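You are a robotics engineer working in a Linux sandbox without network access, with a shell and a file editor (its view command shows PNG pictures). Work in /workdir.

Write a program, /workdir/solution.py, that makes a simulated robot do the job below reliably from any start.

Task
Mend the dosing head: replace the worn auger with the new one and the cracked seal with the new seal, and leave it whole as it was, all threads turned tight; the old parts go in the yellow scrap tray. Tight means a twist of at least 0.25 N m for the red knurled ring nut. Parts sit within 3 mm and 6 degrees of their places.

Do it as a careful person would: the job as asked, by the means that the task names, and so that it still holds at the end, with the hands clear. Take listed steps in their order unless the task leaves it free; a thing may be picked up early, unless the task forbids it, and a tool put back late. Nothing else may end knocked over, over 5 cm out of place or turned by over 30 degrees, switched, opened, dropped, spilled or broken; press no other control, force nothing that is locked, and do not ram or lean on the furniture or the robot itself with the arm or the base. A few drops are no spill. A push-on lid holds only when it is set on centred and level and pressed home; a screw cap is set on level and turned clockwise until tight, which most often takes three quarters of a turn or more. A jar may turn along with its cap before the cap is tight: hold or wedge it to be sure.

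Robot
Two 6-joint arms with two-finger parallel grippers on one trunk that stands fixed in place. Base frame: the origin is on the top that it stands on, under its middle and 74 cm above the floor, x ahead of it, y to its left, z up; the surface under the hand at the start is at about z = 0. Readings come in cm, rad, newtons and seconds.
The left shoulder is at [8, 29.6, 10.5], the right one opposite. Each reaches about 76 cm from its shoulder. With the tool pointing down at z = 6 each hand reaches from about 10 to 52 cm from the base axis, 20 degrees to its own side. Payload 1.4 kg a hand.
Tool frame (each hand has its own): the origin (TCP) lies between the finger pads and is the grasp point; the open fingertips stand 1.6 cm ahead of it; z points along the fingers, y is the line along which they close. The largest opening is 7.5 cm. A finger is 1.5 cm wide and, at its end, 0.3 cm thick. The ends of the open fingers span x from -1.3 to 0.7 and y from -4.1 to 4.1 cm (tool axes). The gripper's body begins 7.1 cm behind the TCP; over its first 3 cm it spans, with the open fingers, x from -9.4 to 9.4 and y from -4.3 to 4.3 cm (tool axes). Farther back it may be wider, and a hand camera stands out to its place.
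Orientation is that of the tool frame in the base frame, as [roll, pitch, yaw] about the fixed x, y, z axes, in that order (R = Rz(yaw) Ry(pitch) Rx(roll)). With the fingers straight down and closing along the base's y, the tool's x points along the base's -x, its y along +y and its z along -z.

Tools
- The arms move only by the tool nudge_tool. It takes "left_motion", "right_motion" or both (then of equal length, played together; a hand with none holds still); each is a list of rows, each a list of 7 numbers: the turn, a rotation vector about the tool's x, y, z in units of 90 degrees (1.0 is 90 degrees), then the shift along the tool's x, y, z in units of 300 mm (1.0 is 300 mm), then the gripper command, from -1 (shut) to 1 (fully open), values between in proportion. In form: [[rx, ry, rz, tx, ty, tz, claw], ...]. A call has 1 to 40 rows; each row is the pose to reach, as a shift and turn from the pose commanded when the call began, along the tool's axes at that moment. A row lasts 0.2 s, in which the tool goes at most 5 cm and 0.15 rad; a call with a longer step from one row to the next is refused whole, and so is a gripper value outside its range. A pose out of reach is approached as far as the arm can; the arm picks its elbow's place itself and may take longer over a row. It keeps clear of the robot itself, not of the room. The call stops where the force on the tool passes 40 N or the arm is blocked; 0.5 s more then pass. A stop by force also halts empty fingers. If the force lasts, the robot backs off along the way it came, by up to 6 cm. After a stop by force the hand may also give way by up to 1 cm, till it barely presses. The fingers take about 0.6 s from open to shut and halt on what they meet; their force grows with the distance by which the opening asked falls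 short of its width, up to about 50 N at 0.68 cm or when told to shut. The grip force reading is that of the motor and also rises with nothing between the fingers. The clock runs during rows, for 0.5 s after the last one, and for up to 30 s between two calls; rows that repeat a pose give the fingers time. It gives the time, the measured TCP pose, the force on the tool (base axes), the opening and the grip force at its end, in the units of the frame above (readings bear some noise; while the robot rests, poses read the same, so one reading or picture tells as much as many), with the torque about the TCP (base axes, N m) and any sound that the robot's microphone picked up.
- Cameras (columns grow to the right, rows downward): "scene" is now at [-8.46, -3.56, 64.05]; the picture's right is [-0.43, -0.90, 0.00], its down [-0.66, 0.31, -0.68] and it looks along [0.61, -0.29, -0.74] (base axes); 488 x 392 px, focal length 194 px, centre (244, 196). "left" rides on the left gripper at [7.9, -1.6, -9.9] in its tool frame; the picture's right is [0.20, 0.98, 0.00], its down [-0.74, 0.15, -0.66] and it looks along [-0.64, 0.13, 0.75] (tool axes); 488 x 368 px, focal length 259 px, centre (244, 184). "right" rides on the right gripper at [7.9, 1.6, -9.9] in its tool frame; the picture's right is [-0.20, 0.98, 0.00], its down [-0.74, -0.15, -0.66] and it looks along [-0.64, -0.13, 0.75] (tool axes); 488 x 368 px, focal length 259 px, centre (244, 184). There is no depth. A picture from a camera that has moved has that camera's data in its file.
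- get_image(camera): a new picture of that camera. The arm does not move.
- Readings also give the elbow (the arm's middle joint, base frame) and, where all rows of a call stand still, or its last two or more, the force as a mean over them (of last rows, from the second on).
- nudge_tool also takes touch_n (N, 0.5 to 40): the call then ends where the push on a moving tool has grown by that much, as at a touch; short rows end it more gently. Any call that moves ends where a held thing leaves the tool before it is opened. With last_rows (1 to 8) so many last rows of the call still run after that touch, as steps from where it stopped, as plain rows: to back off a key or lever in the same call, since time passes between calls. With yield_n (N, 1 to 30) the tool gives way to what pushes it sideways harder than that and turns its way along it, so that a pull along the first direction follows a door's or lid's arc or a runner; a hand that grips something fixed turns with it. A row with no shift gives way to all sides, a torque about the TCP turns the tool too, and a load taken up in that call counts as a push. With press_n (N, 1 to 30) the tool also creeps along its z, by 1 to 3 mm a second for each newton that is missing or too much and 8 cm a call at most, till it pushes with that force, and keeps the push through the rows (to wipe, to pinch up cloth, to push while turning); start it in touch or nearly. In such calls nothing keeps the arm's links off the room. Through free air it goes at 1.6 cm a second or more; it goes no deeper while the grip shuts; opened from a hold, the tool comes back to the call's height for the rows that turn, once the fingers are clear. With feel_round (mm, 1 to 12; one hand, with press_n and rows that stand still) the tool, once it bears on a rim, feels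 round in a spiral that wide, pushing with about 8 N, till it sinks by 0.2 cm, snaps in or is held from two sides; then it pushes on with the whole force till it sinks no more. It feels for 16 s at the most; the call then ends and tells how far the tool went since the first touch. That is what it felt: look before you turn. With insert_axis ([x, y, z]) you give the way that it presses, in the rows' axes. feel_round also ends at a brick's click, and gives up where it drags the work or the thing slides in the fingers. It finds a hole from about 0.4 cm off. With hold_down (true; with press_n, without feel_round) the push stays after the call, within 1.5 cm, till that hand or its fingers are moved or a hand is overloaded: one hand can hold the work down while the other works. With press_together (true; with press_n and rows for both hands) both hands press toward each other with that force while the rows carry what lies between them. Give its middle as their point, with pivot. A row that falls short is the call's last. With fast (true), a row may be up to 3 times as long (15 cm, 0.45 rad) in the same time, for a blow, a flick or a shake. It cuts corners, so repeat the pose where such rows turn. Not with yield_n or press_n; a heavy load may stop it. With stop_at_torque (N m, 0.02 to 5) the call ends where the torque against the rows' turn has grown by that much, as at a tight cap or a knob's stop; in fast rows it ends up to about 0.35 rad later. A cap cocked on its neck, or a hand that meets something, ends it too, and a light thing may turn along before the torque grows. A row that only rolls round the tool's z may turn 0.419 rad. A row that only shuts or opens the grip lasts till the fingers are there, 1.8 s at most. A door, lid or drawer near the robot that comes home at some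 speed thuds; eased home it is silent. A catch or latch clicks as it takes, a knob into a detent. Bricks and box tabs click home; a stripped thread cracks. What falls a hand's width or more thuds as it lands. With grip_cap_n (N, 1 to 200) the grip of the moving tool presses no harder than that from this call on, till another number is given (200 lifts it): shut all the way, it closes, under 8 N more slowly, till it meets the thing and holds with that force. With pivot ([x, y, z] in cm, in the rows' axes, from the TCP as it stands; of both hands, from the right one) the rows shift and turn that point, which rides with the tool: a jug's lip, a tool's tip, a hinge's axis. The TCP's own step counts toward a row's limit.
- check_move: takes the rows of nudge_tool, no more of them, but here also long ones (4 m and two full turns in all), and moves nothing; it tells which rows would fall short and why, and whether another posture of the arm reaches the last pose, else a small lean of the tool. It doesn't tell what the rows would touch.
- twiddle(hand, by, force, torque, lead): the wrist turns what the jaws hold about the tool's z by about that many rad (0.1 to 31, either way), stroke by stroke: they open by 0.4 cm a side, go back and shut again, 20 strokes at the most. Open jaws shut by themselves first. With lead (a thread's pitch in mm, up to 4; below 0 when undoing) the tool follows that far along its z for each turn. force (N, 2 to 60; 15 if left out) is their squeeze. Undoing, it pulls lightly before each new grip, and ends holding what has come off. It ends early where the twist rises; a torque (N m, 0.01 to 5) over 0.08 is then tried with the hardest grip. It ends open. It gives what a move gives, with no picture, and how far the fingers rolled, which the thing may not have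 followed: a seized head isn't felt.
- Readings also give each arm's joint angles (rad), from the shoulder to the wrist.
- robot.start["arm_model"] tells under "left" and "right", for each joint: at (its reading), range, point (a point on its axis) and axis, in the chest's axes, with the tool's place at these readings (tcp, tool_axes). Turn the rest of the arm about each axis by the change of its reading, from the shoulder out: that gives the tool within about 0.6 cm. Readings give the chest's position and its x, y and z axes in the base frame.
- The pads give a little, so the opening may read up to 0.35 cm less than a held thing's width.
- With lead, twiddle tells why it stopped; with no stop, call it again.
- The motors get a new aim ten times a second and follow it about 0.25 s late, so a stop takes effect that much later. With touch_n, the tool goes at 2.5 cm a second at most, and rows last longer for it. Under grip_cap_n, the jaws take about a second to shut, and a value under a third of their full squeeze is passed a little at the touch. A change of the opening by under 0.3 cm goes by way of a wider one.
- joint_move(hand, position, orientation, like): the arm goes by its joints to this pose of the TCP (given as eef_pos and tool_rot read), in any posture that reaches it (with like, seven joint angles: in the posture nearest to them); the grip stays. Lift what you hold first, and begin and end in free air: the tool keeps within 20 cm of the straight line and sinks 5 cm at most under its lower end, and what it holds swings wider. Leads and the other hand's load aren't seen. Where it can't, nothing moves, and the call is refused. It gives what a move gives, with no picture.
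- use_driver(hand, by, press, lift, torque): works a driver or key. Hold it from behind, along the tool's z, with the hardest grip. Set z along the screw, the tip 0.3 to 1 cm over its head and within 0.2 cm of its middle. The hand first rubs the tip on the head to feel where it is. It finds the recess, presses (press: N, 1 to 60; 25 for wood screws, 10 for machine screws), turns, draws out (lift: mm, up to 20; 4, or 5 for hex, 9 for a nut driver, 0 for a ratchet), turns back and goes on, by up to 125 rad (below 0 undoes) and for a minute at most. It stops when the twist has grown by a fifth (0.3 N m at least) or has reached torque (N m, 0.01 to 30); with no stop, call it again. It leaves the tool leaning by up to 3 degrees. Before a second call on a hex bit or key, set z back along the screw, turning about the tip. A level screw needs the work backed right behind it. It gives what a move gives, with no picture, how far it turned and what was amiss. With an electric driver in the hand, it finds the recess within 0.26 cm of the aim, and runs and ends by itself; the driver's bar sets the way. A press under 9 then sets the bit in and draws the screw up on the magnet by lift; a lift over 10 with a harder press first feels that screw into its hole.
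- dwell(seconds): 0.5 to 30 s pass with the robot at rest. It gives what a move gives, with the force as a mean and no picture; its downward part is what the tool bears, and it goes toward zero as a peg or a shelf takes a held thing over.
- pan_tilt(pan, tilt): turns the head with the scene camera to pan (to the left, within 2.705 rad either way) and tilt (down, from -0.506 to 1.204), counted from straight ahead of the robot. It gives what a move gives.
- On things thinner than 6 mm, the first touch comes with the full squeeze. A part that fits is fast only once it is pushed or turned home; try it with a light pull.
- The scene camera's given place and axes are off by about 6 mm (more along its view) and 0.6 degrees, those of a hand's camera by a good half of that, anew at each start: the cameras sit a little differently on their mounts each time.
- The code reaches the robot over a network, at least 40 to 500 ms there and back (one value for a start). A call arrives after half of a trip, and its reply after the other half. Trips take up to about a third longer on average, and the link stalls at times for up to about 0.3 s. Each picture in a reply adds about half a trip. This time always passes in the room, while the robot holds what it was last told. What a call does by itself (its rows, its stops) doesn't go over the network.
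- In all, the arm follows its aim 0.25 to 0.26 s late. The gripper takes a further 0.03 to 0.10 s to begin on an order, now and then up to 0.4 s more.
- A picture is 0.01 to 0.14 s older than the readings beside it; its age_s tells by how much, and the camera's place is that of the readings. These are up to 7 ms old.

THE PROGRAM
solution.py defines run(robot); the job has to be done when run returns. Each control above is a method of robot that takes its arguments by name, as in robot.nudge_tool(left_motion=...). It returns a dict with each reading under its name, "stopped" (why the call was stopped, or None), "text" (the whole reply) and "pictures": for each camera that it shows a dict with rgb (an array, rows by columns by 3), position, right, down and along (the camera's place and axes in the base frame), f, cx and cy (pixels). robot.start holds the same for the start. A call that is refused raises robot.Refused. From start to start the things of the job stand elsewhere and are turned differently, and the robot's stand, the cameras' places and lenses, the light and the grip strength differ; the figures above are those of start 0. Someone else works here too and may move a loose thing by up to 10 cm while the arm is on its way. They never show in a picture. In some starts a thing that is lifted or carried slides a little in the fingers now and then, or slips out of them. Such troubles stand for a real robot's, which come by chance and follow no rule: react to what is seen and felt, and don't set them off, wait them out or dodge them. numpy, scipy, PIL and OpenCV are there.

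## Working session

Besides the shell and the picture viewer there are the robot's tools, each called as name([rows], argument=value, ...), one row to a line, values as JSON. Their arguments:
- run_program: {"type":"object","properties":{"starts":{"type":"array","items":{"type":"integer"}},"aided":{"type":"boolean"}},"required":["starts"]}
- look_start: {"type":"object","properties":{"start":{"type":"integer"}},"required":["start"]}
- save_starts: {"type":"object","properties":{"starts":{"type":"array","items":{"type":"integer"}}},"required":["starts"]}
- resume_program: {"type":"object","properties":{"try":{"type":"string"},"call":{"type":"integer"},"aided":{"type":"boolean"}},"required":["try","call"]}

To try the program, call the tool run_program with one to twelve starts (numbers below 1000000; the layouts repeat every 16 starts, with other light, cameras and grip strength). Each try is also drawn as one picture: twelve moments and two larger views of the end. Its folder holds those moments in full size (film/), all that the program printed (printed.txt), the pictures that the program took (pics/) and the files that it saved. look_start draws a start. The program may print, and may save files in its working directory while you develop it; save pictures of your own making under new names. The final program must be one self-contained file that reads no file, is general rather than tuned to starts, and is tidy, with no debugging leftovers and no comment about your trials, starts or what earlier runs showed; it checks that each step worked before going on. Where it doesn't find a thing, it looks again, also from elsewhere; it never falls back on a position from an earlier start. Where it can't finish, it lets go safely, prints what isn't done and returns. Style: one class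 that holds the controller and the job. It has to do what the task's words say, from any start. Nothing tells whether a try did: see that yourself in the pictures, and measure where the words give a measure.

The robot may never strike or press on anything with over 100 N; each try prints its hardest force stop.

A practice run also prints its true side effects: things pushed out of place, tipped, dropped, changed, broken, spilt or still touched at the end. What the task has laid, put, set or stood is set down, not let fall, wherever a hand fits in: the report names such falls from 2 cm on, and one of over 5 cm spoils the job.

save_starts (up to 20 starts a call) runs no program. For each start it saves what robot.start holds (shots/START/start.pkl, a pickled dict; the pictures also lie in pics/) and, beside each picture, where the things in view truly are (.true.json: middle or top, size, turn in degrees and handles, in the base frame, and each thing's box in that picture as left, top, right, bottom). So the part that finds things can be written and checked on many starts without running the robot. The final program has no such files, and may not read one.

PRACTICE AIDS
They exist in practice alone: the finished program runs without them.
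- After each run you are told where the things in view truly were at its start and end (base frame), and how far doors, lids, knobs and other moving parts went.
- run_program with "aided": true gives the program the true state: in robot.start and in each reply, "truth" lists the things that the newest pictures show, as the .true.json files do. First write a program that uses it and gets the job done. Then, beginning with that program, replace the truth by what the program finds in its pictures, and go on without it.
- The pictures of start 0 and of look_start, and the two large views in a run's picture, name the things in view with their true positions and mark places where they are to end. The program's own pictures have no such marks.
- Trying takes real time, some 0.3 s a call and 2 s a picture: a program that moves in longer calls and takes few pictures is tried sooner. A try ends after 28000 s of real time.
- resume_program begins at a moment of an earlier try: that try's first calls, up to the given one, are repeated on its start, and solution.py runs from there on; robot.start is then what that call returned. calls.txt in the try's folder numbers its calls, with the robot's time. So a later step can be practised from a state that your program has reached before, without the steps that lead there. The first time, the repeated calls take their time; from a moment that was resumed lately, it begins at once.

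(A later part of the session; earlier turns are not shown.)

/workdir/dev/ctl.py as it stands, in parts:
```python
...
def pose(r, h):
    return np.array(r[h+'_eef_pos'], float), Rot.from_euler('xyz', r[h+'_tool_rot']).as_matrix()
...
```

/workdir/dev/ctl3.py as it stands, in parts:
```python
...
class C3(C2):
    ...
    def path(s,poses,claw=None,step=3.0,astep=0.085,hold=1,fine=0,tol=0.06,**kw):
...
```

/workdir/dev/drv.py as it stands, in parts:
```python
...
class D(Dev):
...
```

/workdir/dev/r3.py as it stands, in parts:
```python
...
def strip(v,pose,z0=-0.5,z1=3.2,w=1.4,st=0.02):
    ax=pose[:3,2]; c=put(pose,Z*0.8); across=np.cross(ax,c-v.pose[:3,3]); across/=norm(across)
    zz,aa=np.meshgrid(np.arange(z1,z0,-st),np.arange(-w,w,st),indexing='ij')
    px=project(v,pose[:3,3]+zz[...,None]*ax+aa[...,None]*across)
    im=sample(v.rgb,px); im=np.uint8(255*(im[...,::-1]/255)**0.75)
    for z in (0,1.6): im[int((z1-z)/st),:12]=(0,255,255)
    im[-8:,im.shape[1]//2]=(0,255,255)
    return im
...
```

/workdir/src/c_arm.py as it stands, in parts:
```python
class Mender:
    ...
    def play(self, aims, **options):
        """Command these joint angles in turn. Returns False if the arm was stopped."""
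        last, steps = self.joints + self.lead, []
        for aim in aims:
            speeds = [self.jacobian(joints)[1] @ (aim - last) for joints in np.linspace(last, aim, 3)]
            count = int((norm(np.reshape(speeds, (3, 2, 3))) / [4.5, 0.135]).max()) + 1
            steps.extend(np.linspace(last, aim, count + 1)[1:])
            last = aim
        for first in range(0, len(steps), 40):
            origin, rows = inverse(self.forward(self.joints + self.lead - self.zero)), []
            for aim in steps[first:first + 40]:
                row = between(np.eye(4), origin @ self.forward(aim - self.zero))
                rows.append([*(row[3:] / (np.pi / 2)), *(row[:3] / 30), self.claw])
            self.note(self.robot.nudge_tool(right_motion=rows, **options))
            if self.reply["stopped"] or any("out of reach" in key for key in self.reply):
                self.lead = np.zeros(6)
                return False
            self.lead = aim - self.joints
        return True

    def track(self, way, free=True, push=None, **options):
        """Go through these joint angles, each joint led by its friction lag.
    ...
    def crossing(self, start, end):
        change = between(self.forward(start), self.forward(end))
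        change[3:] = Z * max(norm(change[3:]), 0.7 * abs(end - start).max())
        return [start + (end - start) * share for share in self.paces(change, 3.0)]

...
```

View /workdir/pics/z.png

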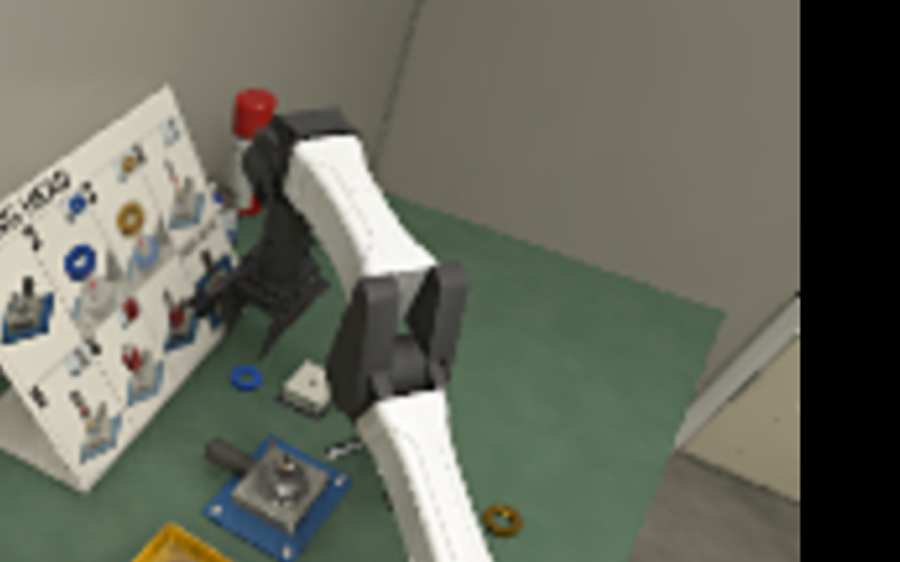

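```bash
cd /workdir; cat > solution.py <<'E'
import sys; sys.path.insert(0, '/workdir/dev')
from drv import *
np.set_printoptions(precision=3)
def run(robot):
    m=D(robot)
    def to(q):
        q=np.array(q); m.track(m.crossing(m.joints,q)+[q]); print(q,m.joints-q,m.force,m.reply['right_torque'],[v for k,v in m.reply.items() if 'allow' in k or 'reach' in k],m.reply['stopped'])
    to([m.joints[0],0.4,1.1,1.0,1.56,0]); to([-0.28,0.4,1.1,1.0,1.56,0])
    for r in (0,0.98,-0.98):
        to([-0.28,0.85,0.7,1.2,1.56,r]); to([-0.28,1.018,0.633,1.42,1.56,r]); to([-0.28,1.035,0.564,1.473,1.56,r]); to([-0.28,1.09,0.4,1.48,1.56,r])
E
```

```text
(no output)
```

run_program(starts=[33], aided=true)

```text
start 33: the program ran to its end; ended at 36 s after 14 calls; force stops 0; side effects: none; picture: runs/034_start33/film.png
truly, at the start (base frame, cm): new seal middle [53.7, -20.7, 0.4], turned 38.0 degrees; dosing tube middle [33.6, -20.2, 10.4], turned -45.0 degrees; new auger middle [39.4, -30.9, 1.0], turned -164.0 degrees; red knurled ring nut middle [33.6, -20.2, 6.1], turned -45.0 degrees; yellow scrap tray top [18.7, -4.6, 0.4], turned -45.0 degrees; nail brush middle [38.9, 29.0, 1.7], turned -53.0 degrees; auger holder middle [49.5, -28.3, 1.3], turned -45.0 degrees; torch middle [26.2, 38.9, 2.2], turned -31.0 degrees; leaflet middle [59.4, -4.1, 13.3], turned -41.0 degrees; yellow scrap tray middle [18.7, -4.6, 1.8], turned -45.0 degrees
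truly, at the end (base frame, cm): new seal middle [53.7, -20.7, 0.4], turned 38.0 degrees; dosing tube middle [33.6, -20.2, 10.4], turned -45.0 degrees; new auger middle [39.4, -30.9, 1.0], turned -164.0 degrees; red knurled ring nut middle [33.6, -20.2, 6.1], turned -45.0 degrees; yellow scrap tray top [18.7, -4.6, 0.4], turned -45.0 degrees; nail brush middle [38.9, 29.0, 1.7], turned -53.0 degrees; auger holder middle [49.5, -28.3, 1.3], turned -45.0 degrees; torch middle [26.2, 38.9, 2.2], turned -31.0 degrees; leaflet middle [59.4, -4.1, 13.3], turned -41.0 degrees; hex key set middle [89.1, -38.2, 1.4], turned 5.0 degrees; yellow scrap tray middle [18.7, -4.6, 1.8], turned -45.0 degrees; small enamel tin middle [87.0, -21.9, 3.6], turned -45.0 degrees; penetrating oil can middle [95.5, -29.0, 8.1], turned -15.0 degrees
[0.008 0.4   1.1   1.    1.56  0.   ] [ 0.002  0.012 -0.006  0.005  0.004 -0.   ] [ 0.57  0.08 -0.88] [0.02, 0.03, 0.0] [[2.094, -2.094]] None
[-0.28  0.4   1.1   1.    1.56  0.  ] [-0.005  0.006  0.002 -0.003 -0.011 -0.01 ] [ 3.18 -0.37  1.66] [-0.03, 0.02, 0.0] [[2.094, -2.094]] None
[-0.28  0.85  0.7   1.2   1.56  0.  ] [ 0.002 -0.023 -0.015  0.003  0.     0.002] [-5.1   1.11 -2.29] [0.01, -0.03, 0.04] [[2.094, -2.094]] None
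[-0.28   1.018  0.633  1.42   1.56   0.   ] [-0.004  0.017 -0.049 -0.047  0.003  0.005] [-3.34  1.01 -1.27] [-0.04, -0.17, 0.04] [[2.094, -2.094]] None
[-0.28   1.035  0.564  1.473  1.56   0.   ] [ 0.003 -0.01   0.003 -0.111 -0.01   0.001] [-2.26  0.42 -1.31] [-0.14, -0.38, -0.02] [[2.094, -2.094]] None
[-0.28  1.09  0.4   1.48  1.56  0.  ] [-0.002 -0.003  0.05  -0.234 -0.001 -0.001] [-5.84  2.13 -2.64] [-0.27, -0.63, -0.04] [[2.094, -2.094]] None
[-0.28  0.85  0.7   1.2   1.56  0.98] [-0.002  0.274 -0.188  0.076  0.004 -0.934] [1.4 0.8 1.1] [-0.08, 0.01, -0.08] [[2.094, -2.094]] stopped in row 3 (right hand): the arm was blocked (hand on something outside); the commanded pose is now the measured one
[-0.28   1.018  0.633  1.42   1.56   0.98 ] [-0.002 -0.017  0.033 -0.028 -0.003 -0.037] [ 1.09 -0.1  -0.48] [-0.05, -0.06, 0.01] [[1.047, -0.349]] None
[-0.28   1.035  0.564  1.473  1.56   0.98 ] [ 0.002 -0.044  0.034 -0.109  0.001  0.001] [-6.12  1.76 -1.95] [-0.1, -0.29, 0.0] [[1.047, 0.0]] None
[-0.28  1.09  0.4   1.48  1.56  0.98] [ 0.002 -0.056  0.07  -0.167  0.007  0.006] [-5.02  1.7  -2.19] [-0.1, -0.37, 0.01] [[1.047, 0.0]] None
[-0.28  0.85  0.7   1.2   1.56 -0.98] [ 0.001 -0.002  0.009  0.011 -0.003  0.007] [ 4.89 -1.2   1.39] [0.0, 0.06, -0.05] [[0.524, -1.047]] None
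[-0.28   1.018  0.633  1.42   1.56  -0.98 ] [-0.    -0.039  0.018 -0.035  0.007 -0.003] [-4.41  1.33 -1.1 ] [0.04, -0.12, -0.01] [[0.175, -1.047]] None
[-0.28   1.035  0.564  1.473  1.56  -0.98 ] [-0.001  0.004 -0.003 -0.122  0.001 -0.002] [-5.86  1.76 -2.32] [-0.14, -0.43, 0.0] [[0.0, -1.047]] None
[-0.28  1.09  0.4   1.48  1.56 -0.98] [ 0.001 -0.007  0.071 -0.234 -0.003 -0.   ] [-12.48   3.53  -2.48] [-0.05, -0.5, 0.06] [[0.0, -1.047]] None
```

```bash
cd /workdir; cat > solution.py <<'E'
import sys; sys.path.insert(0, '/workdir/dev')
from drv import *
np.set_printoptions(precision=3)
def run(robot):
    m=D(robot)
    def to(q):
        q=np.array(q); m.track(m.crossing(m.joints,q)+[q]); print(q[1:4],(m.joints-q)[1:4],m.pose[:3,3].round(1),m.force,m.reply['right_torque'][1],m.reply['stopped'] or '')
    to([m.joints[0],0.4,1.1,1.0,1.56,0]); to([-0.28,0.4,1.1,1.0,1.56,0])
    for w in (0.5,0.9,1.2,1.45):
        for e in (0.9,0.8,0.7,0.6,0.5,0.4,0.65,0.9):
            if w<1.4 or e>0.5: to([-0.28,1.1-0.5*e,e,w,1.56,0])
E
```

```text
(no output)
```

run_program(starts=[33], aided=true)

```text
start 33: the program ran to its end; ended at 65 s after 32 calls; force stops 0; side effects: none; picture: runs/035_start33/film.png
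truly, at the start (base frame, cm): new seal middle [53.7, -20.7, 0.4], turned 38.0 degrees; dosing tube middle [33.6, -20.2, 10.4], turned -45.0 degrees; new auger middle [39.4, -30.9, 1.0], turned -164.0 degrees; red knurled ring nut middle [33.6, -20.2, 6.1], turned -45.0 degrees; yellow scrap tray top [18.7, -4.6, 0.4], turned -45.0 degrees; nail brush middle [38.9, 29.0, 1.7], turned -53.0 degrees; auger holder middle [49.5, -28.3, 1.3], turned -45.0 degrees; torch middle [26.2, 38.9, 2.2], turned -31.0 degrees; leaflet middle [59.4, -4.1, 13.3], turned -41.0 degrees; yellow scrap tray middle [18.7, -4.6, 1.8], turned -45.0 degrees
truly, at the end (base frame, cm): new seal middle [53.7, -20.7, 0.4], turned 38.0 degrees; dosing tube middle [33.6, -20.2, 10.4], turned -45.0 degrees; new auger middle [39.4, -30.9, 1.0], turned -164.0 degrees; red knurled ring nut middle [33.6, -20.2, 6.1], turned -45.0 degrees; yellow scrap tray top [18.7, -4.6, 0.4], turned -45.0 degrees; nail brush middle [38.9, 29.0, 1.7], turned -53.0 degrees; auger holder middle [49.5, -28.3, 1.3], turned -45.0 degrees; torch middle [26.2, 38.9, 2.2], turned -31.0 degrees; leaflet middle [59.4, -4.1, 13.3], turned -41.0 degrees; yellow scrap tray middle [18.7, -4.6, 1.8], turned -45.0 degrees; hex key set middle [89.1, -38.2, 1.4], turned 5.0 degrees; small enamel tin middle [87.0, -21.9, 3.6], turned -45.0 degrees
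6] [-4.52  0.96 -2.3 ] 0.07 
[0.7 0.8 0.5] [ 0.006 -0.021 -0.012] [ 66.9 -47.6  25.2] [-2.82  0.89 -1.37] 0.05 
[0.75 0.7  0.5 ] [-0.007  0.005 -0.024] [ 68.1 -47.4  26.4] [-4.55  1.15 -2.18] -0.05 
[0.8 0.6 0.5] [ 0.026 -0.048  0.033] [ 68.9 -48.2  26.8] [-4.48  1.47 -2.44] -0.02 
[0.85 0.5  0.5 ] [ 0.024 -0.032  0.007] [ 70.2 -48.   28. ] [-4.41  1.41 -1.88] 0.0 
[0.9 0.4 0.5] [ 0.028  0.018 -0.009] [ 71.  -48.8  27. ] [-3.17  0.83 -1.65] 0.04 
[0.775 0.65  0.5  ] [ 0.018 -0.022  0.031] [ 68.3 -47.7  25.6] [ 4.64 -1.46  2.12] 0.06 
[0.65 0.9  0.5 ] [0.008 0.02  0.001] [ 65.1 -47.   21.7] [ 4.9  -1.33  1.88] 0.05 
[0.65 0.9  0.9 ] [0.003 0.003 0.001] [ 58.2 -44.7  16.4] [ 0.67 -0.62 -1.15] -0.02 
[0.7 0.8 0.9] [-0.031  0.007  0.006] [ 59.5 -45.1  19.1] [-3.15  0.72 -1.48] -0.02 
[0.75 0.7  0.9 ] [ 0.009 -0.011 -0.019] [ 62.  -45.8  18.9] [-5.23  1.36 -2.5 ] -0.04 
[0.8 0.6 0.9] [ 0.012 -0.01   0.006] [ 62.8 -46.3  19.3] [-4.47  1.78 -2.3 ] -0.06 
[0.85 0.5  0.9 ] [-0.005  0.022 -0.022] [ 64.3 -46.3  20.4] [-4.46  1.21 -1.67] 0.01 
[0.9 0.4 0.9] [0.036 0.039 0.022] [ 64.8 -47.   17.6] [-8.56  2.99 -4.88] -0.05 
[0.775 0.65  0.9  ] [ 0.008 -0.031 -0.004] [ 62.6 -46.   20. ] [ 4.75 -1.7   2.27] 0.05 
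[0.65 0.9  0.9 ] [0.    0.007 0.01 ] [ 57.9 -44.9  16.4] [ 4.36 -1.73  1.51] 0.02 
[0.65 0.9  1.2 ] [-0.006 -0.006 -0.018] [ 52.2 -42.9  14.7] [ 2.11 -0.73  0.09] 0.01 
[0.7 0.8 1.2] [-0.026  0.012  0.004] [ 53.1 -43.3  15.6] [-4.53  1.12 -2.28] -0.04 
[0.75 0.7  1.2 ] [-0.002  0.004 -0.016] [ 55.4 -44.   15.6] [-4.36  1.39 -2.13] 0.0 
[0.8 0.6 1.2] [ 0.019 -0.024  0.015] [ 56.8 -44.3  15.8] [-1.84  0.37 -0.8 ] 0.01 
[0.85 0.5  1.2 ] [ 0.002  0.    -0.029] [ 58.8 -44.9  16.9] [-4.47  1.06 -2.08] -0.02 
[0.9 0.4 1.2] [0.025 0.055 0.023] [ 58.5 -44.9  14. ] [-9.15  2.43 -5.01] -0.02 
[0.775 0.65  1.2  ] [0.028 0.006 0.007] [ 55.8 -44.2  14.2] [ 4.85 -1.23  1.85] 0.06 
[0.65 0.9  1.2 ] [ 0.006 -0.023 -0.001] [ 52.1 -43.1  14.5] [ 3.88 -1.56  1.57] -0.01 
[0.65 0.9  1.45] [-0.019  0.038 -0.007] [ 45.3 -41.1  13.5] [ 3.45 -1.47  1.42] 0.02 
[0.7  0.8  1.45] [-0.028  0.009 -0.007] [ 47.6 -41.8  14.9] [-2.14  0.78 -1.49] -0.02 
[0.75 0.7  1.45] [-0.018  0.028 -0.026] [ 49.5 -42.2  14.4] [-4.97  1.72 -2.56] -0.04 
[0.8  0.6  1.45] [ 0.01  -0.007 -0.054] [ 52.4 -43.1  14.6] [-4.2   1.45 -2.87] -0.2 
[0.775 0.65  1.45 ] [ 0.017  0.018 -0.024] [ 50.5 -42.7  13.3] [ 3.67 -1.09  0.23] -0.26 
[0.65 0.9  1.45] [ 0.091 -0.128 -0.003] [ 48.3 -42.   13. ] [ 4.5 -1.8  1. ] -0.22
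```

```bash
cd /workdir; for s in 35 37 34; do echo == $s; grep head runs/033_start$s/dev.txt | head -1; sed -n '/SAVED 7/,/SAVED 8/p' runs/033_start$s/dev.txt | cut -c1-140 | sed 's/ F \[.*T \[.*\] gap/ gap/' | head -22; done
```

```text
== 35
15 26s head <34.09 -20.17 0.00|z 0.00 0.00 1.00|x@-45>
170 283s SAVED 7
173 288s roomiest 3.28 -> <48.69 -16.30 2.05|z 0.17 -0.02 -0.98|x@173>
177 296s grip <48.50 -15.81 2.13|z 0.18 -0.02 -0.98|x@172> gap 1.82
179 297s hold <-3.93 0.00 1.48|z 0.98 0.00 -0.18|x@0> -> <-3.89 -0.14 1.48|z 0.98 0.02 -0.18|x@0>
179 297s roomiest 3.20 -> <36.34 -4.26 1.72|z 0.12 -0.13 -0.98|x@131>
181 306s let go <36.66 -4.18 2.18|z 0.12 -0.12 -0.98|x@132> gap 1.82
184 308s     T new auger [37.3, -3.6, 0.9] -138.0 90
187 314s roomiest 3.22 -> <36.75 -2.73 2.56|z 0.34 -0.37 -0.87|x@-48>
191 325s grip <37.18 -2.96 2.34|z 0.34 -0.38 -0.86|x@-48> gap 1.8
193 327s hold <3.78 0.00 3.01|z -0.86 0.00 -0.50|x@179> -> <3.97 -0.03 3.09|z -0.86 0.01 -0.50|x@179>
196 336s sight_stack -> <34.11 -20.17 0.15|z 0.00 0.00 1.00|x@-45>
198 339s     T new auger [33.5, -20.1, 11.7] -147.0 1
199 340s bear [0.02 0.01 7.9 ] -> [-0.12 -0.01  7.33] off 26 F [-1.25 -0.1   3.75]
200 342s bear [-0.12 -0.01  7.33] -> [ 0.06 -0.15  7.13] off 33 F [-0.8  1.9 -1.2]
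201 344s bear [ 0.06 -0.15  7.13] -> [ 0.14 -0.16  5.97] off 35 F [-0.5  2.   1.5]
201 344s let go <33.83 -20.88 10.95|z 0.51 0.69 -0.50|x@-127> gap 1.8
204 347s     T new auger [33.6, -20.2, 9.5] -136.0 0
206 351s SAVED 8
== 37
15 28s head <32.64 -20.40 0.00|z 0.00 0.00 1.00|x@-45>
212 363s SAVED 7
215 370s roomiest 3.22 -> <52.99 -37.75 1.82|z 0.36 0.37 -0.86|x@-153>
219 379s grip <53.41 -37.20 2.26|z 0.37 0.36 -0.86|x@-153> gap 1.78
221 381s hold <3.24 0.00 -0.68|z -0.86 0.00 0.50|x@-17> -> <3.73 0.01 -0.87|z -0.86 0.01 0.50|x@-17>
221 381s roomiest 3.20 -> <39.31 -37.34 2.05|z 0.01 -0.52 -0.86|x@72>
223 394s let go <39.39 -37.29 2.11|z 0.01 -0.52 -0.85|x@72> gap 1.78
226 396s     T new auger [40.7, -36.9, 1.0] -13.0 90
229 404s roomiest 3.18 -> <39.81 -36.09 2.16|z -0.11 -0.49 -0.87|x@-102>
233 415s grip <40.31 -36.49 2.71|z -0.09 -0.50 -0.86|x@-103> gap 1.8
235 417s hold <3.88 0.00 3.04|z -0.87 -0.00 -0.50|x@179> -> <4.07 0.12 3.20|z -0.87 -0.02 -0.50|x@179>
238 426s sight_stack -> <32.63 -20.36 0.13|z 0.00 0.00 1.00|x@-45>
240 428s     T new auger [34.0, -19.8, 11.6] -54.0 1
241 430s bear [0.01 0.02 7.86] -> [-0.11 -0.01  7.26] off 26 F [-1.   -1.71  3.36]
242 432s bear [-0.11 -0.01  7.26] -> [ 0.14 -0.21  7.3 ] off 33 F [-0.7  1.  -0.3]
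243 433s bear [ 0.14 -0.21  7.3 ] -> [ 0.18 -0.18  7.3 ] off 40 F [-1.8  0.4 -0.3]
244 436s bear [ 0.18 -0.18  7.3 ] -> [-0.31  0.21  7.3 ] off 19 F [ 1.1 -0.3  2.8]
245 437s bear [-0.31  0.21  7.3 ] -> [-0.35  0.18  7.32] off 12 F [ 0.8 -0.2  2.9]
249 443s     T new auger [34.1, -19.8, 11.6] -54.0 0
250 445s bear [0.12 0.03 7.8 ] -> [-0.11 -0.01  7.29] off 26 F [-0.89 -1.34  3.23]
251 447s bear [-0.11 -0.01  7.29] -> [ 0.1  -0.15  7.29] off 33 F [-1.5  2.1 -1. ]
252 448s bear [ 0.1  -0.15  7.29] -> [ 0.26 -0.15  7.3 ] off 40 F [-1.9  2.  -1.3]
253 451s bear [ 0.26 -0.15  7.3 ] -> [-0.31  0.27  7.3 ] off 19 F [ 1.  -1.5  2.5]
== 34
15 27s head <33.03 -20.33 0.00|z 0.00 0.00 1.00|x@-45>
376 604s SAVED 7
385 624s roomiest 3.25 -> <30.19 -32.37 1.21|z -0.17 0.22 -0.96|x@-142>
388 633s SETBACK the hand met something on its way down (the hand fell short) ['pick_auger', 'close_on', 'descend', 'must']
393 640s roomiest 3.23 -> <30.29 -32.14 1.41|z -0.17 0.22 -0.96|x@-143>
397 650s grip <30.47 -31.95 2.13|z -0.15 0.20 -0.97|x@-143> gap 1.79
399 651s hold <-3.81 0.00 1.18|z 1.00 -0.00 -0.01|x@-88> -> <-3.27 -0.11 1.18|z 1.00 0.00 -0.01|x@-88>
399 651s roomiest 3.20 -> <35.35 -37.06 2.08|z -0.26 0.08 -0.96|x@-104>
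401 660s let go <35.36 -37.00 2.18|z -0.26 0.06 -0.96|x@-104> gap 1.79
404 662s     T new auger [35.2, -37.2, 1.0] -13.0 90
407 669s roomiest 3.20 -> <34.16 -38.66 1.97|z 0.11 0.49 -0.87|x@77>
411 680s grip <33.99 -37.93 2.04|z 0.11 0.50 -0.86|x@77> gap 1.8
413 682s hold <3.84 0.00 3.05|z -0.86 0.00 -0.50|x@-179> -> <3.92 -0.20 3.16|z -0.86 0.02 -0.50|x@-179>
416 693s sight_stack -> <33.14 -20.44 0.04|z 0.00 0.00 1.00|x@-45>
419 697s     T new auger [33.4, -20.3, 11.5] 170.0 2
420 699s bear [ 0.03 -0.13  7.71] -> [-0.04 -0.12  7.25] off 25 F [-0.29 -1.62  4.14]
421 700s bear [-0.04 -0.12  7.25] -> [ 0.21 -0.32  7.24] off 33 F [-0.1  1.7  0.1]
422 702s bear [ 0.21 -0.32  7.24] -> [ 0.3  -0.24  7.18] off 40 F [-1.3  2.7 -1.8]
423 704s bear [ 0.3  -0.24  7.18] -> [-0.14 -0.06  7.3 ] off 18 F [ 0.6 -1.3  2.3]
424 706s bear [-0.14 -0.06  7.3 ] -> [-0.15 -0.12  7.3 ] off 11 F [ 1.6 -0.6  2.1]
429 713s     T new auger [33.6, -20.2, 11.5] 170.0 1
430 715s bear [ 0.23 -0.06  7.66] -> [-0.1  -0.29  7.29] off 25 F [0.64 0.15 1.61]
431 717s bear [-0.1  -0.29  7.29] -> [ 0.29 -0.2   7.16] off 32 F [-0.9  2.8 -0.6]
```

```bash
cd /workdir; for s in 37 34 39; do echo == $s; sed -n '/SAVED 7/,/SAVED 8/p' runs/033_start$s/dev.txt | python -c "
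import sys,re
for l in sys.stdin:
    if ' bear ' in l:
        a=re.findall(r'\[([^\]]*)\]',l)[1].split(); print('(%s %s %s|%s)'%(*a,re.search(r'off (\S+)',l).group(1)),end=' ')
    elif ' T ' in l and 'auger' in l: print('\nT',l.split('auger')[1].strip(),end=' ')
    elif 'SETB' in l or 'stack' in l or 'hold' in l: print('\n'+l.strip()[:120],end='')
" | tail -24; echo; done
```

```text
== 37

221 381s hold <3.24 0.00 -0.68|z -0.86 0.00 0.50|x@-17> -> <3.73 0.01 -0.87|z -0.86 0.01 0.50|x@-17>
T [40.7, -36.9, 1.0] -13.0 90 
235 417s hold <3.88 0.00 3.04|z -0.87 -0.00 -0.50|x@179> -> <4.07 0.12 3.20|z -0.87 -0.02 -0.50|x@179>
238 426s sight_stack -> <32.63 -20.36 0.13|z 0.00 0.00 1.00|x@-45>
T [34.0, -19.8, 11.6] -54.0 1 (-0.11 -0.01 7.26|26) (0.14 -0.21 7.3|33) (0.18 -0.18 7.3|40) (-0.31 0.21 7.3|19) (-0.35 0.18 7.32|12) 
T [34.1, -19.8, 11.6] -54.0 0 (-0.11 -0.01 7.29|26) (0.1 -0.15 7.29|33) (0.26 -0.15 7.3|40) (-0.31 0.27 7.3|19) (-0.32 0.27 7.33|12) 
T [33.8, -19.8, 11.6] -54.0 1 (-0.18 0.09 7.29|26) (-0.02 -0.11 7.29|33) (0.02 -0.11 7.33|40) (-0.45 0.24 7.32|19) (-0.48 0.18 7.34|12) 
T [33.9, -20.0, 11.5] -55.0 0 (-0.23 -0.24 7.21|26) (-0.3 -0.52 6.81|33) (-0.25 -0.59 5.74|35) 
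T [33.6, -20.2, 9.5] -46.0 0 
== 34

388 633s SETBACK the hand met something on its way down (the hand fell short) ['pick_auger', 'close_on', 'descend', 'mus
399 651s hold <-3.81 0.00 1.18|z 1.00 -0.00 -0.01|x@-88> -> <-3.27 -0.11 1.18|z 1.00 0.00 -0.01|x@-88>
T [35.2, -37.2, 1.0] -13.0 90 
413 682s hold <3.84 0.00 3.05|z -0.86 0.00 -0.50|x@-179> -> <3.92 -0.20 3.16|z -0.86 0.02 -0.50|x@-179>
416 693s sight_stack -> <33.14 -20.44 0.04|z 0.00 0.00 1.00|x@-45>
T [33.4, -20.3, 11.5] 170.0 2 (-0.04 -0.12 7.25|25) (0.21 -0.32 7.24|33) (0.3 -0.24 7.18|40) (-0.14 -0.06 7.3|18) (-0.15 -0.12 7.3|11) 
T [33.6, -20.2, 11.5] 170.0 1 (-0.1 -0.29 7.29|25) (0.29 -0.2 7.16|32) (0.32 -0.28 7.23|40) (-0.12 -0.07 7.29|18) (-0.12 0. 7.3|12) 
T [33.4, -20.3, 11.7] 170.0 2 (-0.06 -0.06 7.26|25) (0.2 -0.19 7.2|33) (0.21 -0.22 7.23|40) (-0.24 -0.02 7.29|19) (-0.19 -0. 7.29|11) 
T [33.4, -20.5, 11.6] 169.0 2 (0.05 -0.47 7.25|26) (0.2 -0.51 7.26|33) (0.14 -0.53 7.26|40) (-0.19 -0.29 7.29|19) (-0.14 -0.26 7.31|12) 
T [33.7, -20.1, 11.5] 170.0 2 (0.23 0.16 7.23|25) (0.32 -0.17 7.15|32) (0.32 -0.16 7.14|39) (0.21 -0.03 7.15|18) (0.19 -0.08 7.13|11) 
T [33.2, -20.4, 11.5] 170.0 1 (-0.41 -0.35 7.3|25) (0. -0.43 7.29|32) (0.07 -0.42 7.28|40) (-0.36 -0.19 7.31|19) (-0.37 -0.16 7.32|11) 
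T [33.7, -20.4, 11.6] 170.0 2 (0.24 -0.12 7.16|25) (0.31 -0.16 7.13|33) (0.31 -0.21 7.17|40) (0.17 -0.08 7.19|18) (0.13 -0.1 7.2|12) 
483 798s sight_stack -> <33.04 -20.39 0.08|z 0.00 -0.00 1.00|x@-45>
T [33.4, -20.1, 11.6] 125.0 1 (0.11 -0.22 7.09|-20) (-0.06 -0.22 7.25|-13) (0.01 -0.21 7.22|-6) (0.07 -0.09 7.11|-27) (0.06 -0.09 7.15|-34) 
T [33.7, -20.2, 11.6] 125.0 1 (-0.04 -0.21 7.31|-21) (0.01 -0.21 7.22|-13) (0. -0.23 7.24|-6) (0.06 -0.1 7.13|-27) (0.04 -0.09 7.15|-34) 
T [33.5, -20.0, 11.6] 125.0 1 (-0.02 -0.09 7.16|-21) (-0.11 -0.22 7.3|-13) (-0.06 -0.22 7.29|-6) (0.04 -0.08 7.15|-27) (0.01 -0.08 7.22|-34) 
T [33.2, -20.2, 11.5] 125.0 1 (-0.22 -0.13 7.31|-20) (-0.26 -0.47 7.35|-13) (-0.2 -0.53 7.35|-6) (-0.06 -0.08 7.23|-27) (-0.04 -0.08 7.25|-34) 
T [33.7, -20.2, 11.5] 125.0 1 (0.12 -0.13 7.08|-20) (0.18 -0.24 7.09|-13) (0.19 -0.2 7.01|-6) (0.18 -0.18 5.85|-5) 
T [33.6, -20.2, 9.5] 135.0 0 
== 39
215 376s SETBACK the new auger would not go home ['seat_auger', 'push_home']
217 378s hold <2.01 -0.00 2.22|z -0.87 -0.01 -0.49|x@163> -> <1.98 0.06 2.22|z -0.87 -0.04 -0.49|x@163>
220 381s sight_stack -> <33.84 -20.11 0.14|z 0.00 -0.00 1.00|x@-44>
T [33.5, -20.2, 11.5] 142.0 2 (-0.09 -0.14 7.37|26) (-0.04 -0.15 7.39|33) (-0.04 -0.21 7.38|41) (-0.35 0.2 7.41|19) (-0.27 0.19 7.39|12) 
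T [33.7, -20.4, 11.6] 142.0 2 (0.23 -0.07 7.31|26) (0.24 -0.14 7.36|33) (0.23 -0.27 7.39|41) (-0.1 0.06 7.39|19) (-0.04 0.08 7.39|12) 
T [33.5, -20.4, 11.5] 142.0 2 (-0.03 -0.09 7.35|26) (0.03 -0.16 7.39|33) (0.02 -0.15 7.4|40) (-0.42 0.23 7.39|19) (-0.4 0.15 7.4|12) 
T [33.4, -20.6, 11.3] 142.0 2 (-0.1 -0.34 7.37|26) (0.11 -0.56 7.4|34) (0.08 -0.57 7.44|41) (-0.45 -0.13 7.39|19) (-0.22 -0.09 7.4|12) 
T [33.7, -20.2, 11.5] 143.0 2 (0.23 0.09 7.2|26) (0.26 0.04 7.23|34) (0.24 0.05 7.23|41) (0.08 0.18 7.28|20) (0.14 0.15 7.25|13) 
T [33.1, -20.6, 11.5] 142.0 2 (-0.16 -0.35 7.37|26) (-0.09 -0.53 7.4|33) (0.01 -0.47 7.41|41) (-0.41 -0.05 7.38|19) (-0.26 -0.05 7.4|12) 
T [33.6, -20.4, 11.5] 143.0 2 (0.12 -0.04 7.36|26) (0.26 0.01 7.24|33) (0.23 -0.03 7.3|40) (-0.04 0.17 7.35|19) (-0. 0.15 7.35|12) 
285 487s sight_stack -> <33.73 -20.02 0.14|z 0.00 -0.00 1.00|x@-44>
T [33.3, -20.1, 11.4] 98.0 2 (0.15 -0.21 7.38|-19) (-0.14 -0.52 7.41|-13) (0.03 -0.61 7.41|-5) (0.08 0.05 7.4|-27) (0.11 0.09 7.39|-34) 
T [33.5, -20.1, 11.4] 99.0 3 (0.15 -0.06 7.4|-20) (0.09 -0.35 7.44|-13) (0.14 -0.39 7.43|-5) (0.21 0.08 7.34|-27) (0.22 0.07 7.32|-34) 
T [33.3, -20.1, 11.5] 98.0 2 (0.01 -0.05 7.39|-20) (-0.12 -0.31 7.43|-13) (0.03 -0.26 7.43|-6) (0.12 0.09 7.41|-27) (0.13 0.1 7.41|-34) 
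T [33.3, -20.2, 11.6] 98.0 2 (-0.02 -0.1 7.4|-20) (-0.22 -0.44 7.43|-13) (-0.15 -0.42 7.42|-6) (-0.07 -0.03 7.44|-27) (-0.08 -0.07 7.44|-34) 
T [33.7, -20.2, 11.6] 98.0 2 (0.33 -0.03 7.27|-20) (0.26 -0.03 7.31|-13) (0.17 -0.29 7.43|-6) (0.24 0.06 7.3|-27) (0.25 0.08 7.3|-34) 
T [33.1, -20.1, 11.5] 99.0 2 (-0.32 -0.2 7.44|-20) (-0.44 -0.37 7.45|-13) (-0.31 -0.49 7.43|-6) (-0.38 0.1 7.46|-27) (-0.32 0.1 7.49|-34) 
T [33.4, -20.2, 11.3] 98.0 2 (0.28 -0.37 7.4|-20) (0.24 -0.65 7.42|-12) (0.13 -0.83 7.43|-6) (0.21 -0.23 7.44|-26) (0.13 -0.27 7.45|-33) 
T [45.7, -37.7, 1.0] -160.0 90 
355 609s SETBACK the new auger would not go into the socket ['seat_auger']
366 634s hold <3.64 0.00 2.96|z -0.86 0.00 -0.51|x@178> -> <3.64 -0.02 2.97|z -0.86 0.00 -0.51|x@178>
369 643s sight_stack -> <33.85 -20.11 0.12|z 0.00 0.00 1.00|x@-44>
T [33.9, -20.0, 11.5] 150.0 0 (0.19 -0.24 7.35|26) (0.32 -0.26 7.35|33) (0.43 -0.29 7.38|40) (-0.19 -0.24 7.14|19) (-0.26 -0.2 6.96|12) (-0.24 -0.21 5.77|11) 
T [33.6, -20.2, 9.5] 135.0 0 
```

```bash
cd /workdir; sed -n '/SAVED 7/,/SETBACK/p' runs/033_start39/dev.txt | cut -c1-170;  cd dev; ls ../runs/033_start39/view{19,20,21}*.pkl | xargs -n1 basename | tr '\n' ' '
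```

```text
158 271s SAVED 7
163 282s roomiest 3.22 -> <38.91 -42.97 1.65|z -0.37 -0.35 -0.86|x@-155>
167 292s grip <39.08 -43.05 2.47|z -0.36 -0.35 -0.87|x@-155> F [-0.5  1.6  1.3] T [0.08, 0.01, -0.03] gap 1.81
169 294s hold <2.07 0.00 2.22|z -0.87 0.00 -0.49|x@163> -> <2.01 -0.00 2.22|z -0.87 -0.01 -0.49|x@163>
172 302s sight_stack -> <33.72 -19.96 0.11|z 0.00 -0.00 1.00|x@-44>
174 305s     T new auger [33.4, -20.3, 11.7] 142.0 1
175 307s bear [-0.   -0.01  7.92] -> [0.02 0.15 7.21] off 26 F [ 0.73 -0.22  2.17]
176 308s bear [0.02 0.15 7.21] -> [0.2  0.01 7.19] off 33 F [0.2 1.2 0.1]
177 310s bear [0.2  0.01 7.19] -> [0.25 0.02 7.18] off 41 F [ 0.6  2.7 -0.8]
178 312s bear [0.25 0.02 7.18] -> [-0.04  0.12  7.29] off 19 F [ 2.4 -0.5  2.2]
179 314s bear [-0.04  0.12  7.29] -> [0.03 0.09 7.26] off 13 F [1.4 0.3 2.9]
183 319s     T new auger [33.5, -20.2, 11.5] 142.0 1
184 321s bear [0.1  0.05 7.75] -> [0.15 0.03 7.25] off 27 F [0.33 0.49 2.35]
185 323s bear [0.15 0.03 7.25] -> [ 0.24 -0.1   7.29] off 34 F [-0.2  2.5 -1.8]
186 325s bear [ 0.24 -0.1   7.29] -> [ 0.25 -0.08  7.27] off 41 F [-0.5  2.5 -0.9]
187 327s bear [ 0.25 -0.08  7.27] -> [-0.2   0.27  7.34] off 20 F [ 0.8 -1.4  3.3]
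188 329s bear [-0.2   0.27  7.34] -> [-0.15  0.23  7.34] off 13 F [ 0.7 -1.2  2.3]
193 337s     T new auger [33.4, -20.2, 11.7] 142.0 1
194 339s bear [-0.03  0.12  7.93] -> [-0.02 -0.15  7.29] off 26 F [-1.17  0.57  3.71]
195 340s bear [-0.02 -0.15  7.29] -> [ 0.04 -0.11  7.34] off 34 F [-1.4  1.5  0.2]
196 342s bear [ 0.04 -0.11  7.34] -> [ 0.07 -0.13  7.35] off 41 F [-1.5  1.3  0.1]
197 344s bear [ 0.07 -0.13  7.35] -> [-0.31  0.15  7.34] off 20 F [-0.4  0.4  2.6]
198 346s bear [-0.31  0.15  7.34] -> [-0.3   0.14  7.35] off 13 F [ 1.  -0.2  3.9]
201 350s     T new auger [33.3, -20.4, 11.6] 142.0 1
202 352s bear [-0.08 -0.12  7.79] -> [-0.27 -0.21  7.32] off 26 F [-1.25 -0.91  3.6 ]
203 353s bear [-0.27 -0.21  7.32] -> [-0.16 -0.42  7.38] off 33 F [-1.6  1.5 -0.4]
204 355s bear [-0.16 -0.42  7.38] -> [-0.13 -0.39  7.37] off 40 F [-1.8  1.7 -0.7]
205 357s bear [-0.13 -0.39  7.37] -> [-0.59 -0.08  7.35] off 19 F [ 0.9 -0.1  1.7]
206 359s bear [-0.59 -0.08  7.35] -> [-0.57 -0.1   7.36] off 12 F [2.  0.4 2.1]
210 364s     T new auger [33.5, -20.1, 11.4] 142.0 1
211 366s bear [0.11 0.22 7.66] -> [0.19 0.18 7.11] off 26 F [ 0.01 -0.61  2.59]
212 369s bear [0.19 0.18 7.11] -> [0.21 0.17 6.78] off 27 F [-9.8 -5.5 10.2]
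213 371s bear [0.21 0.17 6.78] -> [0.21 0.14 6.7 ] off 27 F [-11.3  -5.7  14.6]
214 374s bear [0.21 0.14 6.7 ] -> [0.17 0.12 6.65] off 28 F [-8.1 -4.4 14. ]
215 376s SETBACK the new auger would not go home ['seat_auger', 'push_home']
view193.pkl view201.pkl view210.pkl view217.pkl 
```

```bash
cd /workdir; sed -n '/^230 /,/^234 /p' runs/033_start37/moves.txt | cut -c1-130 | sed 's/nudge_tool//'; sed -n '/^164 /,/^168 /p' runs/033_start39/moves.txt | cut -c1-130 | sed 's/nudge_tool//';  sed -n '/^386 /,/^397 /p' runs/033_start34/moves.txt | cut -c1-130 | sed 's/nudge_tool//'; echo; grep -B3 "hold of the ring nut" runs/033_start3[48]/dev.txt | grep SETB | cut -c1-60; for n in $(grep "hold of the ring nut" runs/033_start34/dev.txt | cut -d' ' -f1); do grep -h "^$((n-6)) \|^$((n-5)) \|^$((n-4)) " runs/033_start34/moves.txt | cut -c1-130| sed 's/nudge_tool//'; done; grep -n "T yellow\|tray" runs/033_start34/dev.txt | head
```

```text
230  411s [40.71, -35.91, 4.57] [-3.075, -0.503, -1.852] F [0.4, 0.02, 1.31] T [0.04, 0.05, -0.05] gap 3.18 0.1 
232  414s [40.79, -36.15, 2.32] [-3.077, -0.504, -1.854] F [-1.2, 1.7, 10.6] T [1.12, -0.64, 0.39] gap 3.14 0.1 
233  415s [40.81, -36.32, 2.21] [-3.069, -0.517, -1.855] F [-0.9, 0.7, 2.4] T [0.08, 0.01, 0.0] gap 1.8 59.3 
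234  417s [40.85, -36.34, 4.54] [-3.084, -0.522, -1.848] F [-0.7, 0.5, -2.0] T [0.01, -0.06, -0.01] gap 1.8 59.1 
164  288s [38.93, -43.2, 4.9] [-2.964, -0.522, -2.714] F [-3.97, 0.58, -0.33] T [-0.05, -0.05, 0.0] gap 3.22 0.0 
166  291s [38.87, -43.23, 2.31] [-2.962, -0.522, -2.714] F [1.2, 2.2, 6.0] T [0.11, -0.02, -0.09] gap 3.22 0.1 
167  292s [38.86, -43.22, 2.24] [-2.964, -0.523, -2.712] F [-0.5, 1.6, 1.3] T [0.08, 0.01, -0.03] gap 1.81 55.7 
168  294s [39.16, -43.42, 4.43] [-2.969, -0.53, -2.714] F [0.2, 0.3, -1.4] T [-0.01, 0.0, -0.03] gap 1.81 56.0 
386  630s [31.11, -32.36, 4.0] [2.882, 0.054, -2.433] F [0.31, 0.45, 1.12] T [-0.02, 0.08, -0.01] gap 3.25 0.1 
388  633s [31.03, -31.16, 1.8] [2.868, 0.038, -2.442] F [3.1, -1.5, 17.3] T [-0.28, -0.04, 0.08] gap 3.21 0.0 
389  634s [30.64, -30.75, 2.05] [2.849, 0.038, -2.45] F [1.3, 0.6, 9.7] T [-0.2, -0.1, 0.04] gap 4.61 0.0 
390  636s [30.6, -30.7, 4.82] [2.845, 0.035, -2.45] F [0.2, -0.4, -1.8] T [0.03, -0.02, 0.0] gap 4.63 0.0 
391  637s [30.58, -30.68, 4.84] [2.845, 0.033, -2.448] F [-0.15, -0.23, -1.56] T [0.0, -0.04, -0.04] gap 3.23 0.0 
392  640s [30.79, -31.06, 8.82] [3.129, 0.028, 3.14] F [1.98, -0.64, 0.82] T [0.01, 0.03, -0.02] gap 3.23 0.1 
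394  645s [31.15, -32.18, 4.05] [2.875, 0.052, -2.452] F [0.12, 0.42, 1.25] T [-0.01, 0.07, -0.03] gap 3.23 0.1 
396  648s [30.91, -31.43, 1.79] [2.871, 0.037, -2.459] F [1.9, -1.1, 14.7] T [-0.23, -0.04, 0.04] gap 3.18 0.0 
397  650s [31.15, -31.81, 1.7] [2.892, 0.033, -2.456] F [0.9, -1.3, 7.3] T [0.01, -0.11, 0.01] gap 1.79 52.5 

runs/033_start34/dev.txt-52 96s SETBACK the arm was stopped 
runs/033_start34/dev.txt:87 157s SETBACK the fingers did not
runs/033_start34/dev.txt:117 206s SETBACK the fingers did no
runs/033_start34/dev.txt:624 1046s SETBACK the fingers did n
runs/033_start38/dev.txt-132 242s SETBACK the arm was stoppe
runs/033_start38/dev.txt:161 295s SETBACK the fingers did no
81  146s [34.48, -16.86, 7.86] [-3.079, 0.167, -1.742] F [-2.07, -0.62, -1.03] T [0.01, -0.04, 0.07] gap 7.49 0.0 
82  148s [39.9, -20.92, 8.83] [2.854, 0.073, 1.759] F [8.6, -13.7, 5.3] T [0.14, 0.11, 0.73] gap 7.45 0.0 
83  150s [39.13, -21.7, 8.12] [2.895, 0.084, 1.665] F [0.5, 0.9, 1.9] T [0.03, -0.06, 0.06] gap 3.83 0.2 
111  196s [36.61, -19.33, 8.01] [-3.072, 0.131, -2.925] F [-0.11, 0.18, -0.21] T [0.04, -0.01, 0.05] gap 7.49 0.0 
112  197s [35.3, -21.89, 8.04] [3.07, 0.161, 1.717] F [0.9, -7.7, 6.2] T [0.27, 0.18, 0.31] gap 7.5 1.4 
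113  199s [33.1, -22.37, 7.99] [3.135, 0.192, 1.484] F [-1.4, -4.9, 1.2] T [0.12, 0.2, 0.1] gap 3.82 4.6 
618  1035s [32.95, -20.08, 7.69] [3.119, -0.024, 2.988] F [0.1, -0.4, -1.2] T [0.01, 0.02, -0.06] gap 7.51 0.1 
619  1037s [33.6, -20.46, 7.65] [-3.133, 0.013, -0.927] F [1.5, 0.8, 1.0] T [-0.02, -0.04, -0.04] gap 7.51 0.0 
620  1039s [33.91, -20.25, 7.66] [-3.13, 0.011, -0.852] F [1.7, 0.61, 0.69] T [-0.08, 0.08, -0.05] gap 6.19 0.0 
```

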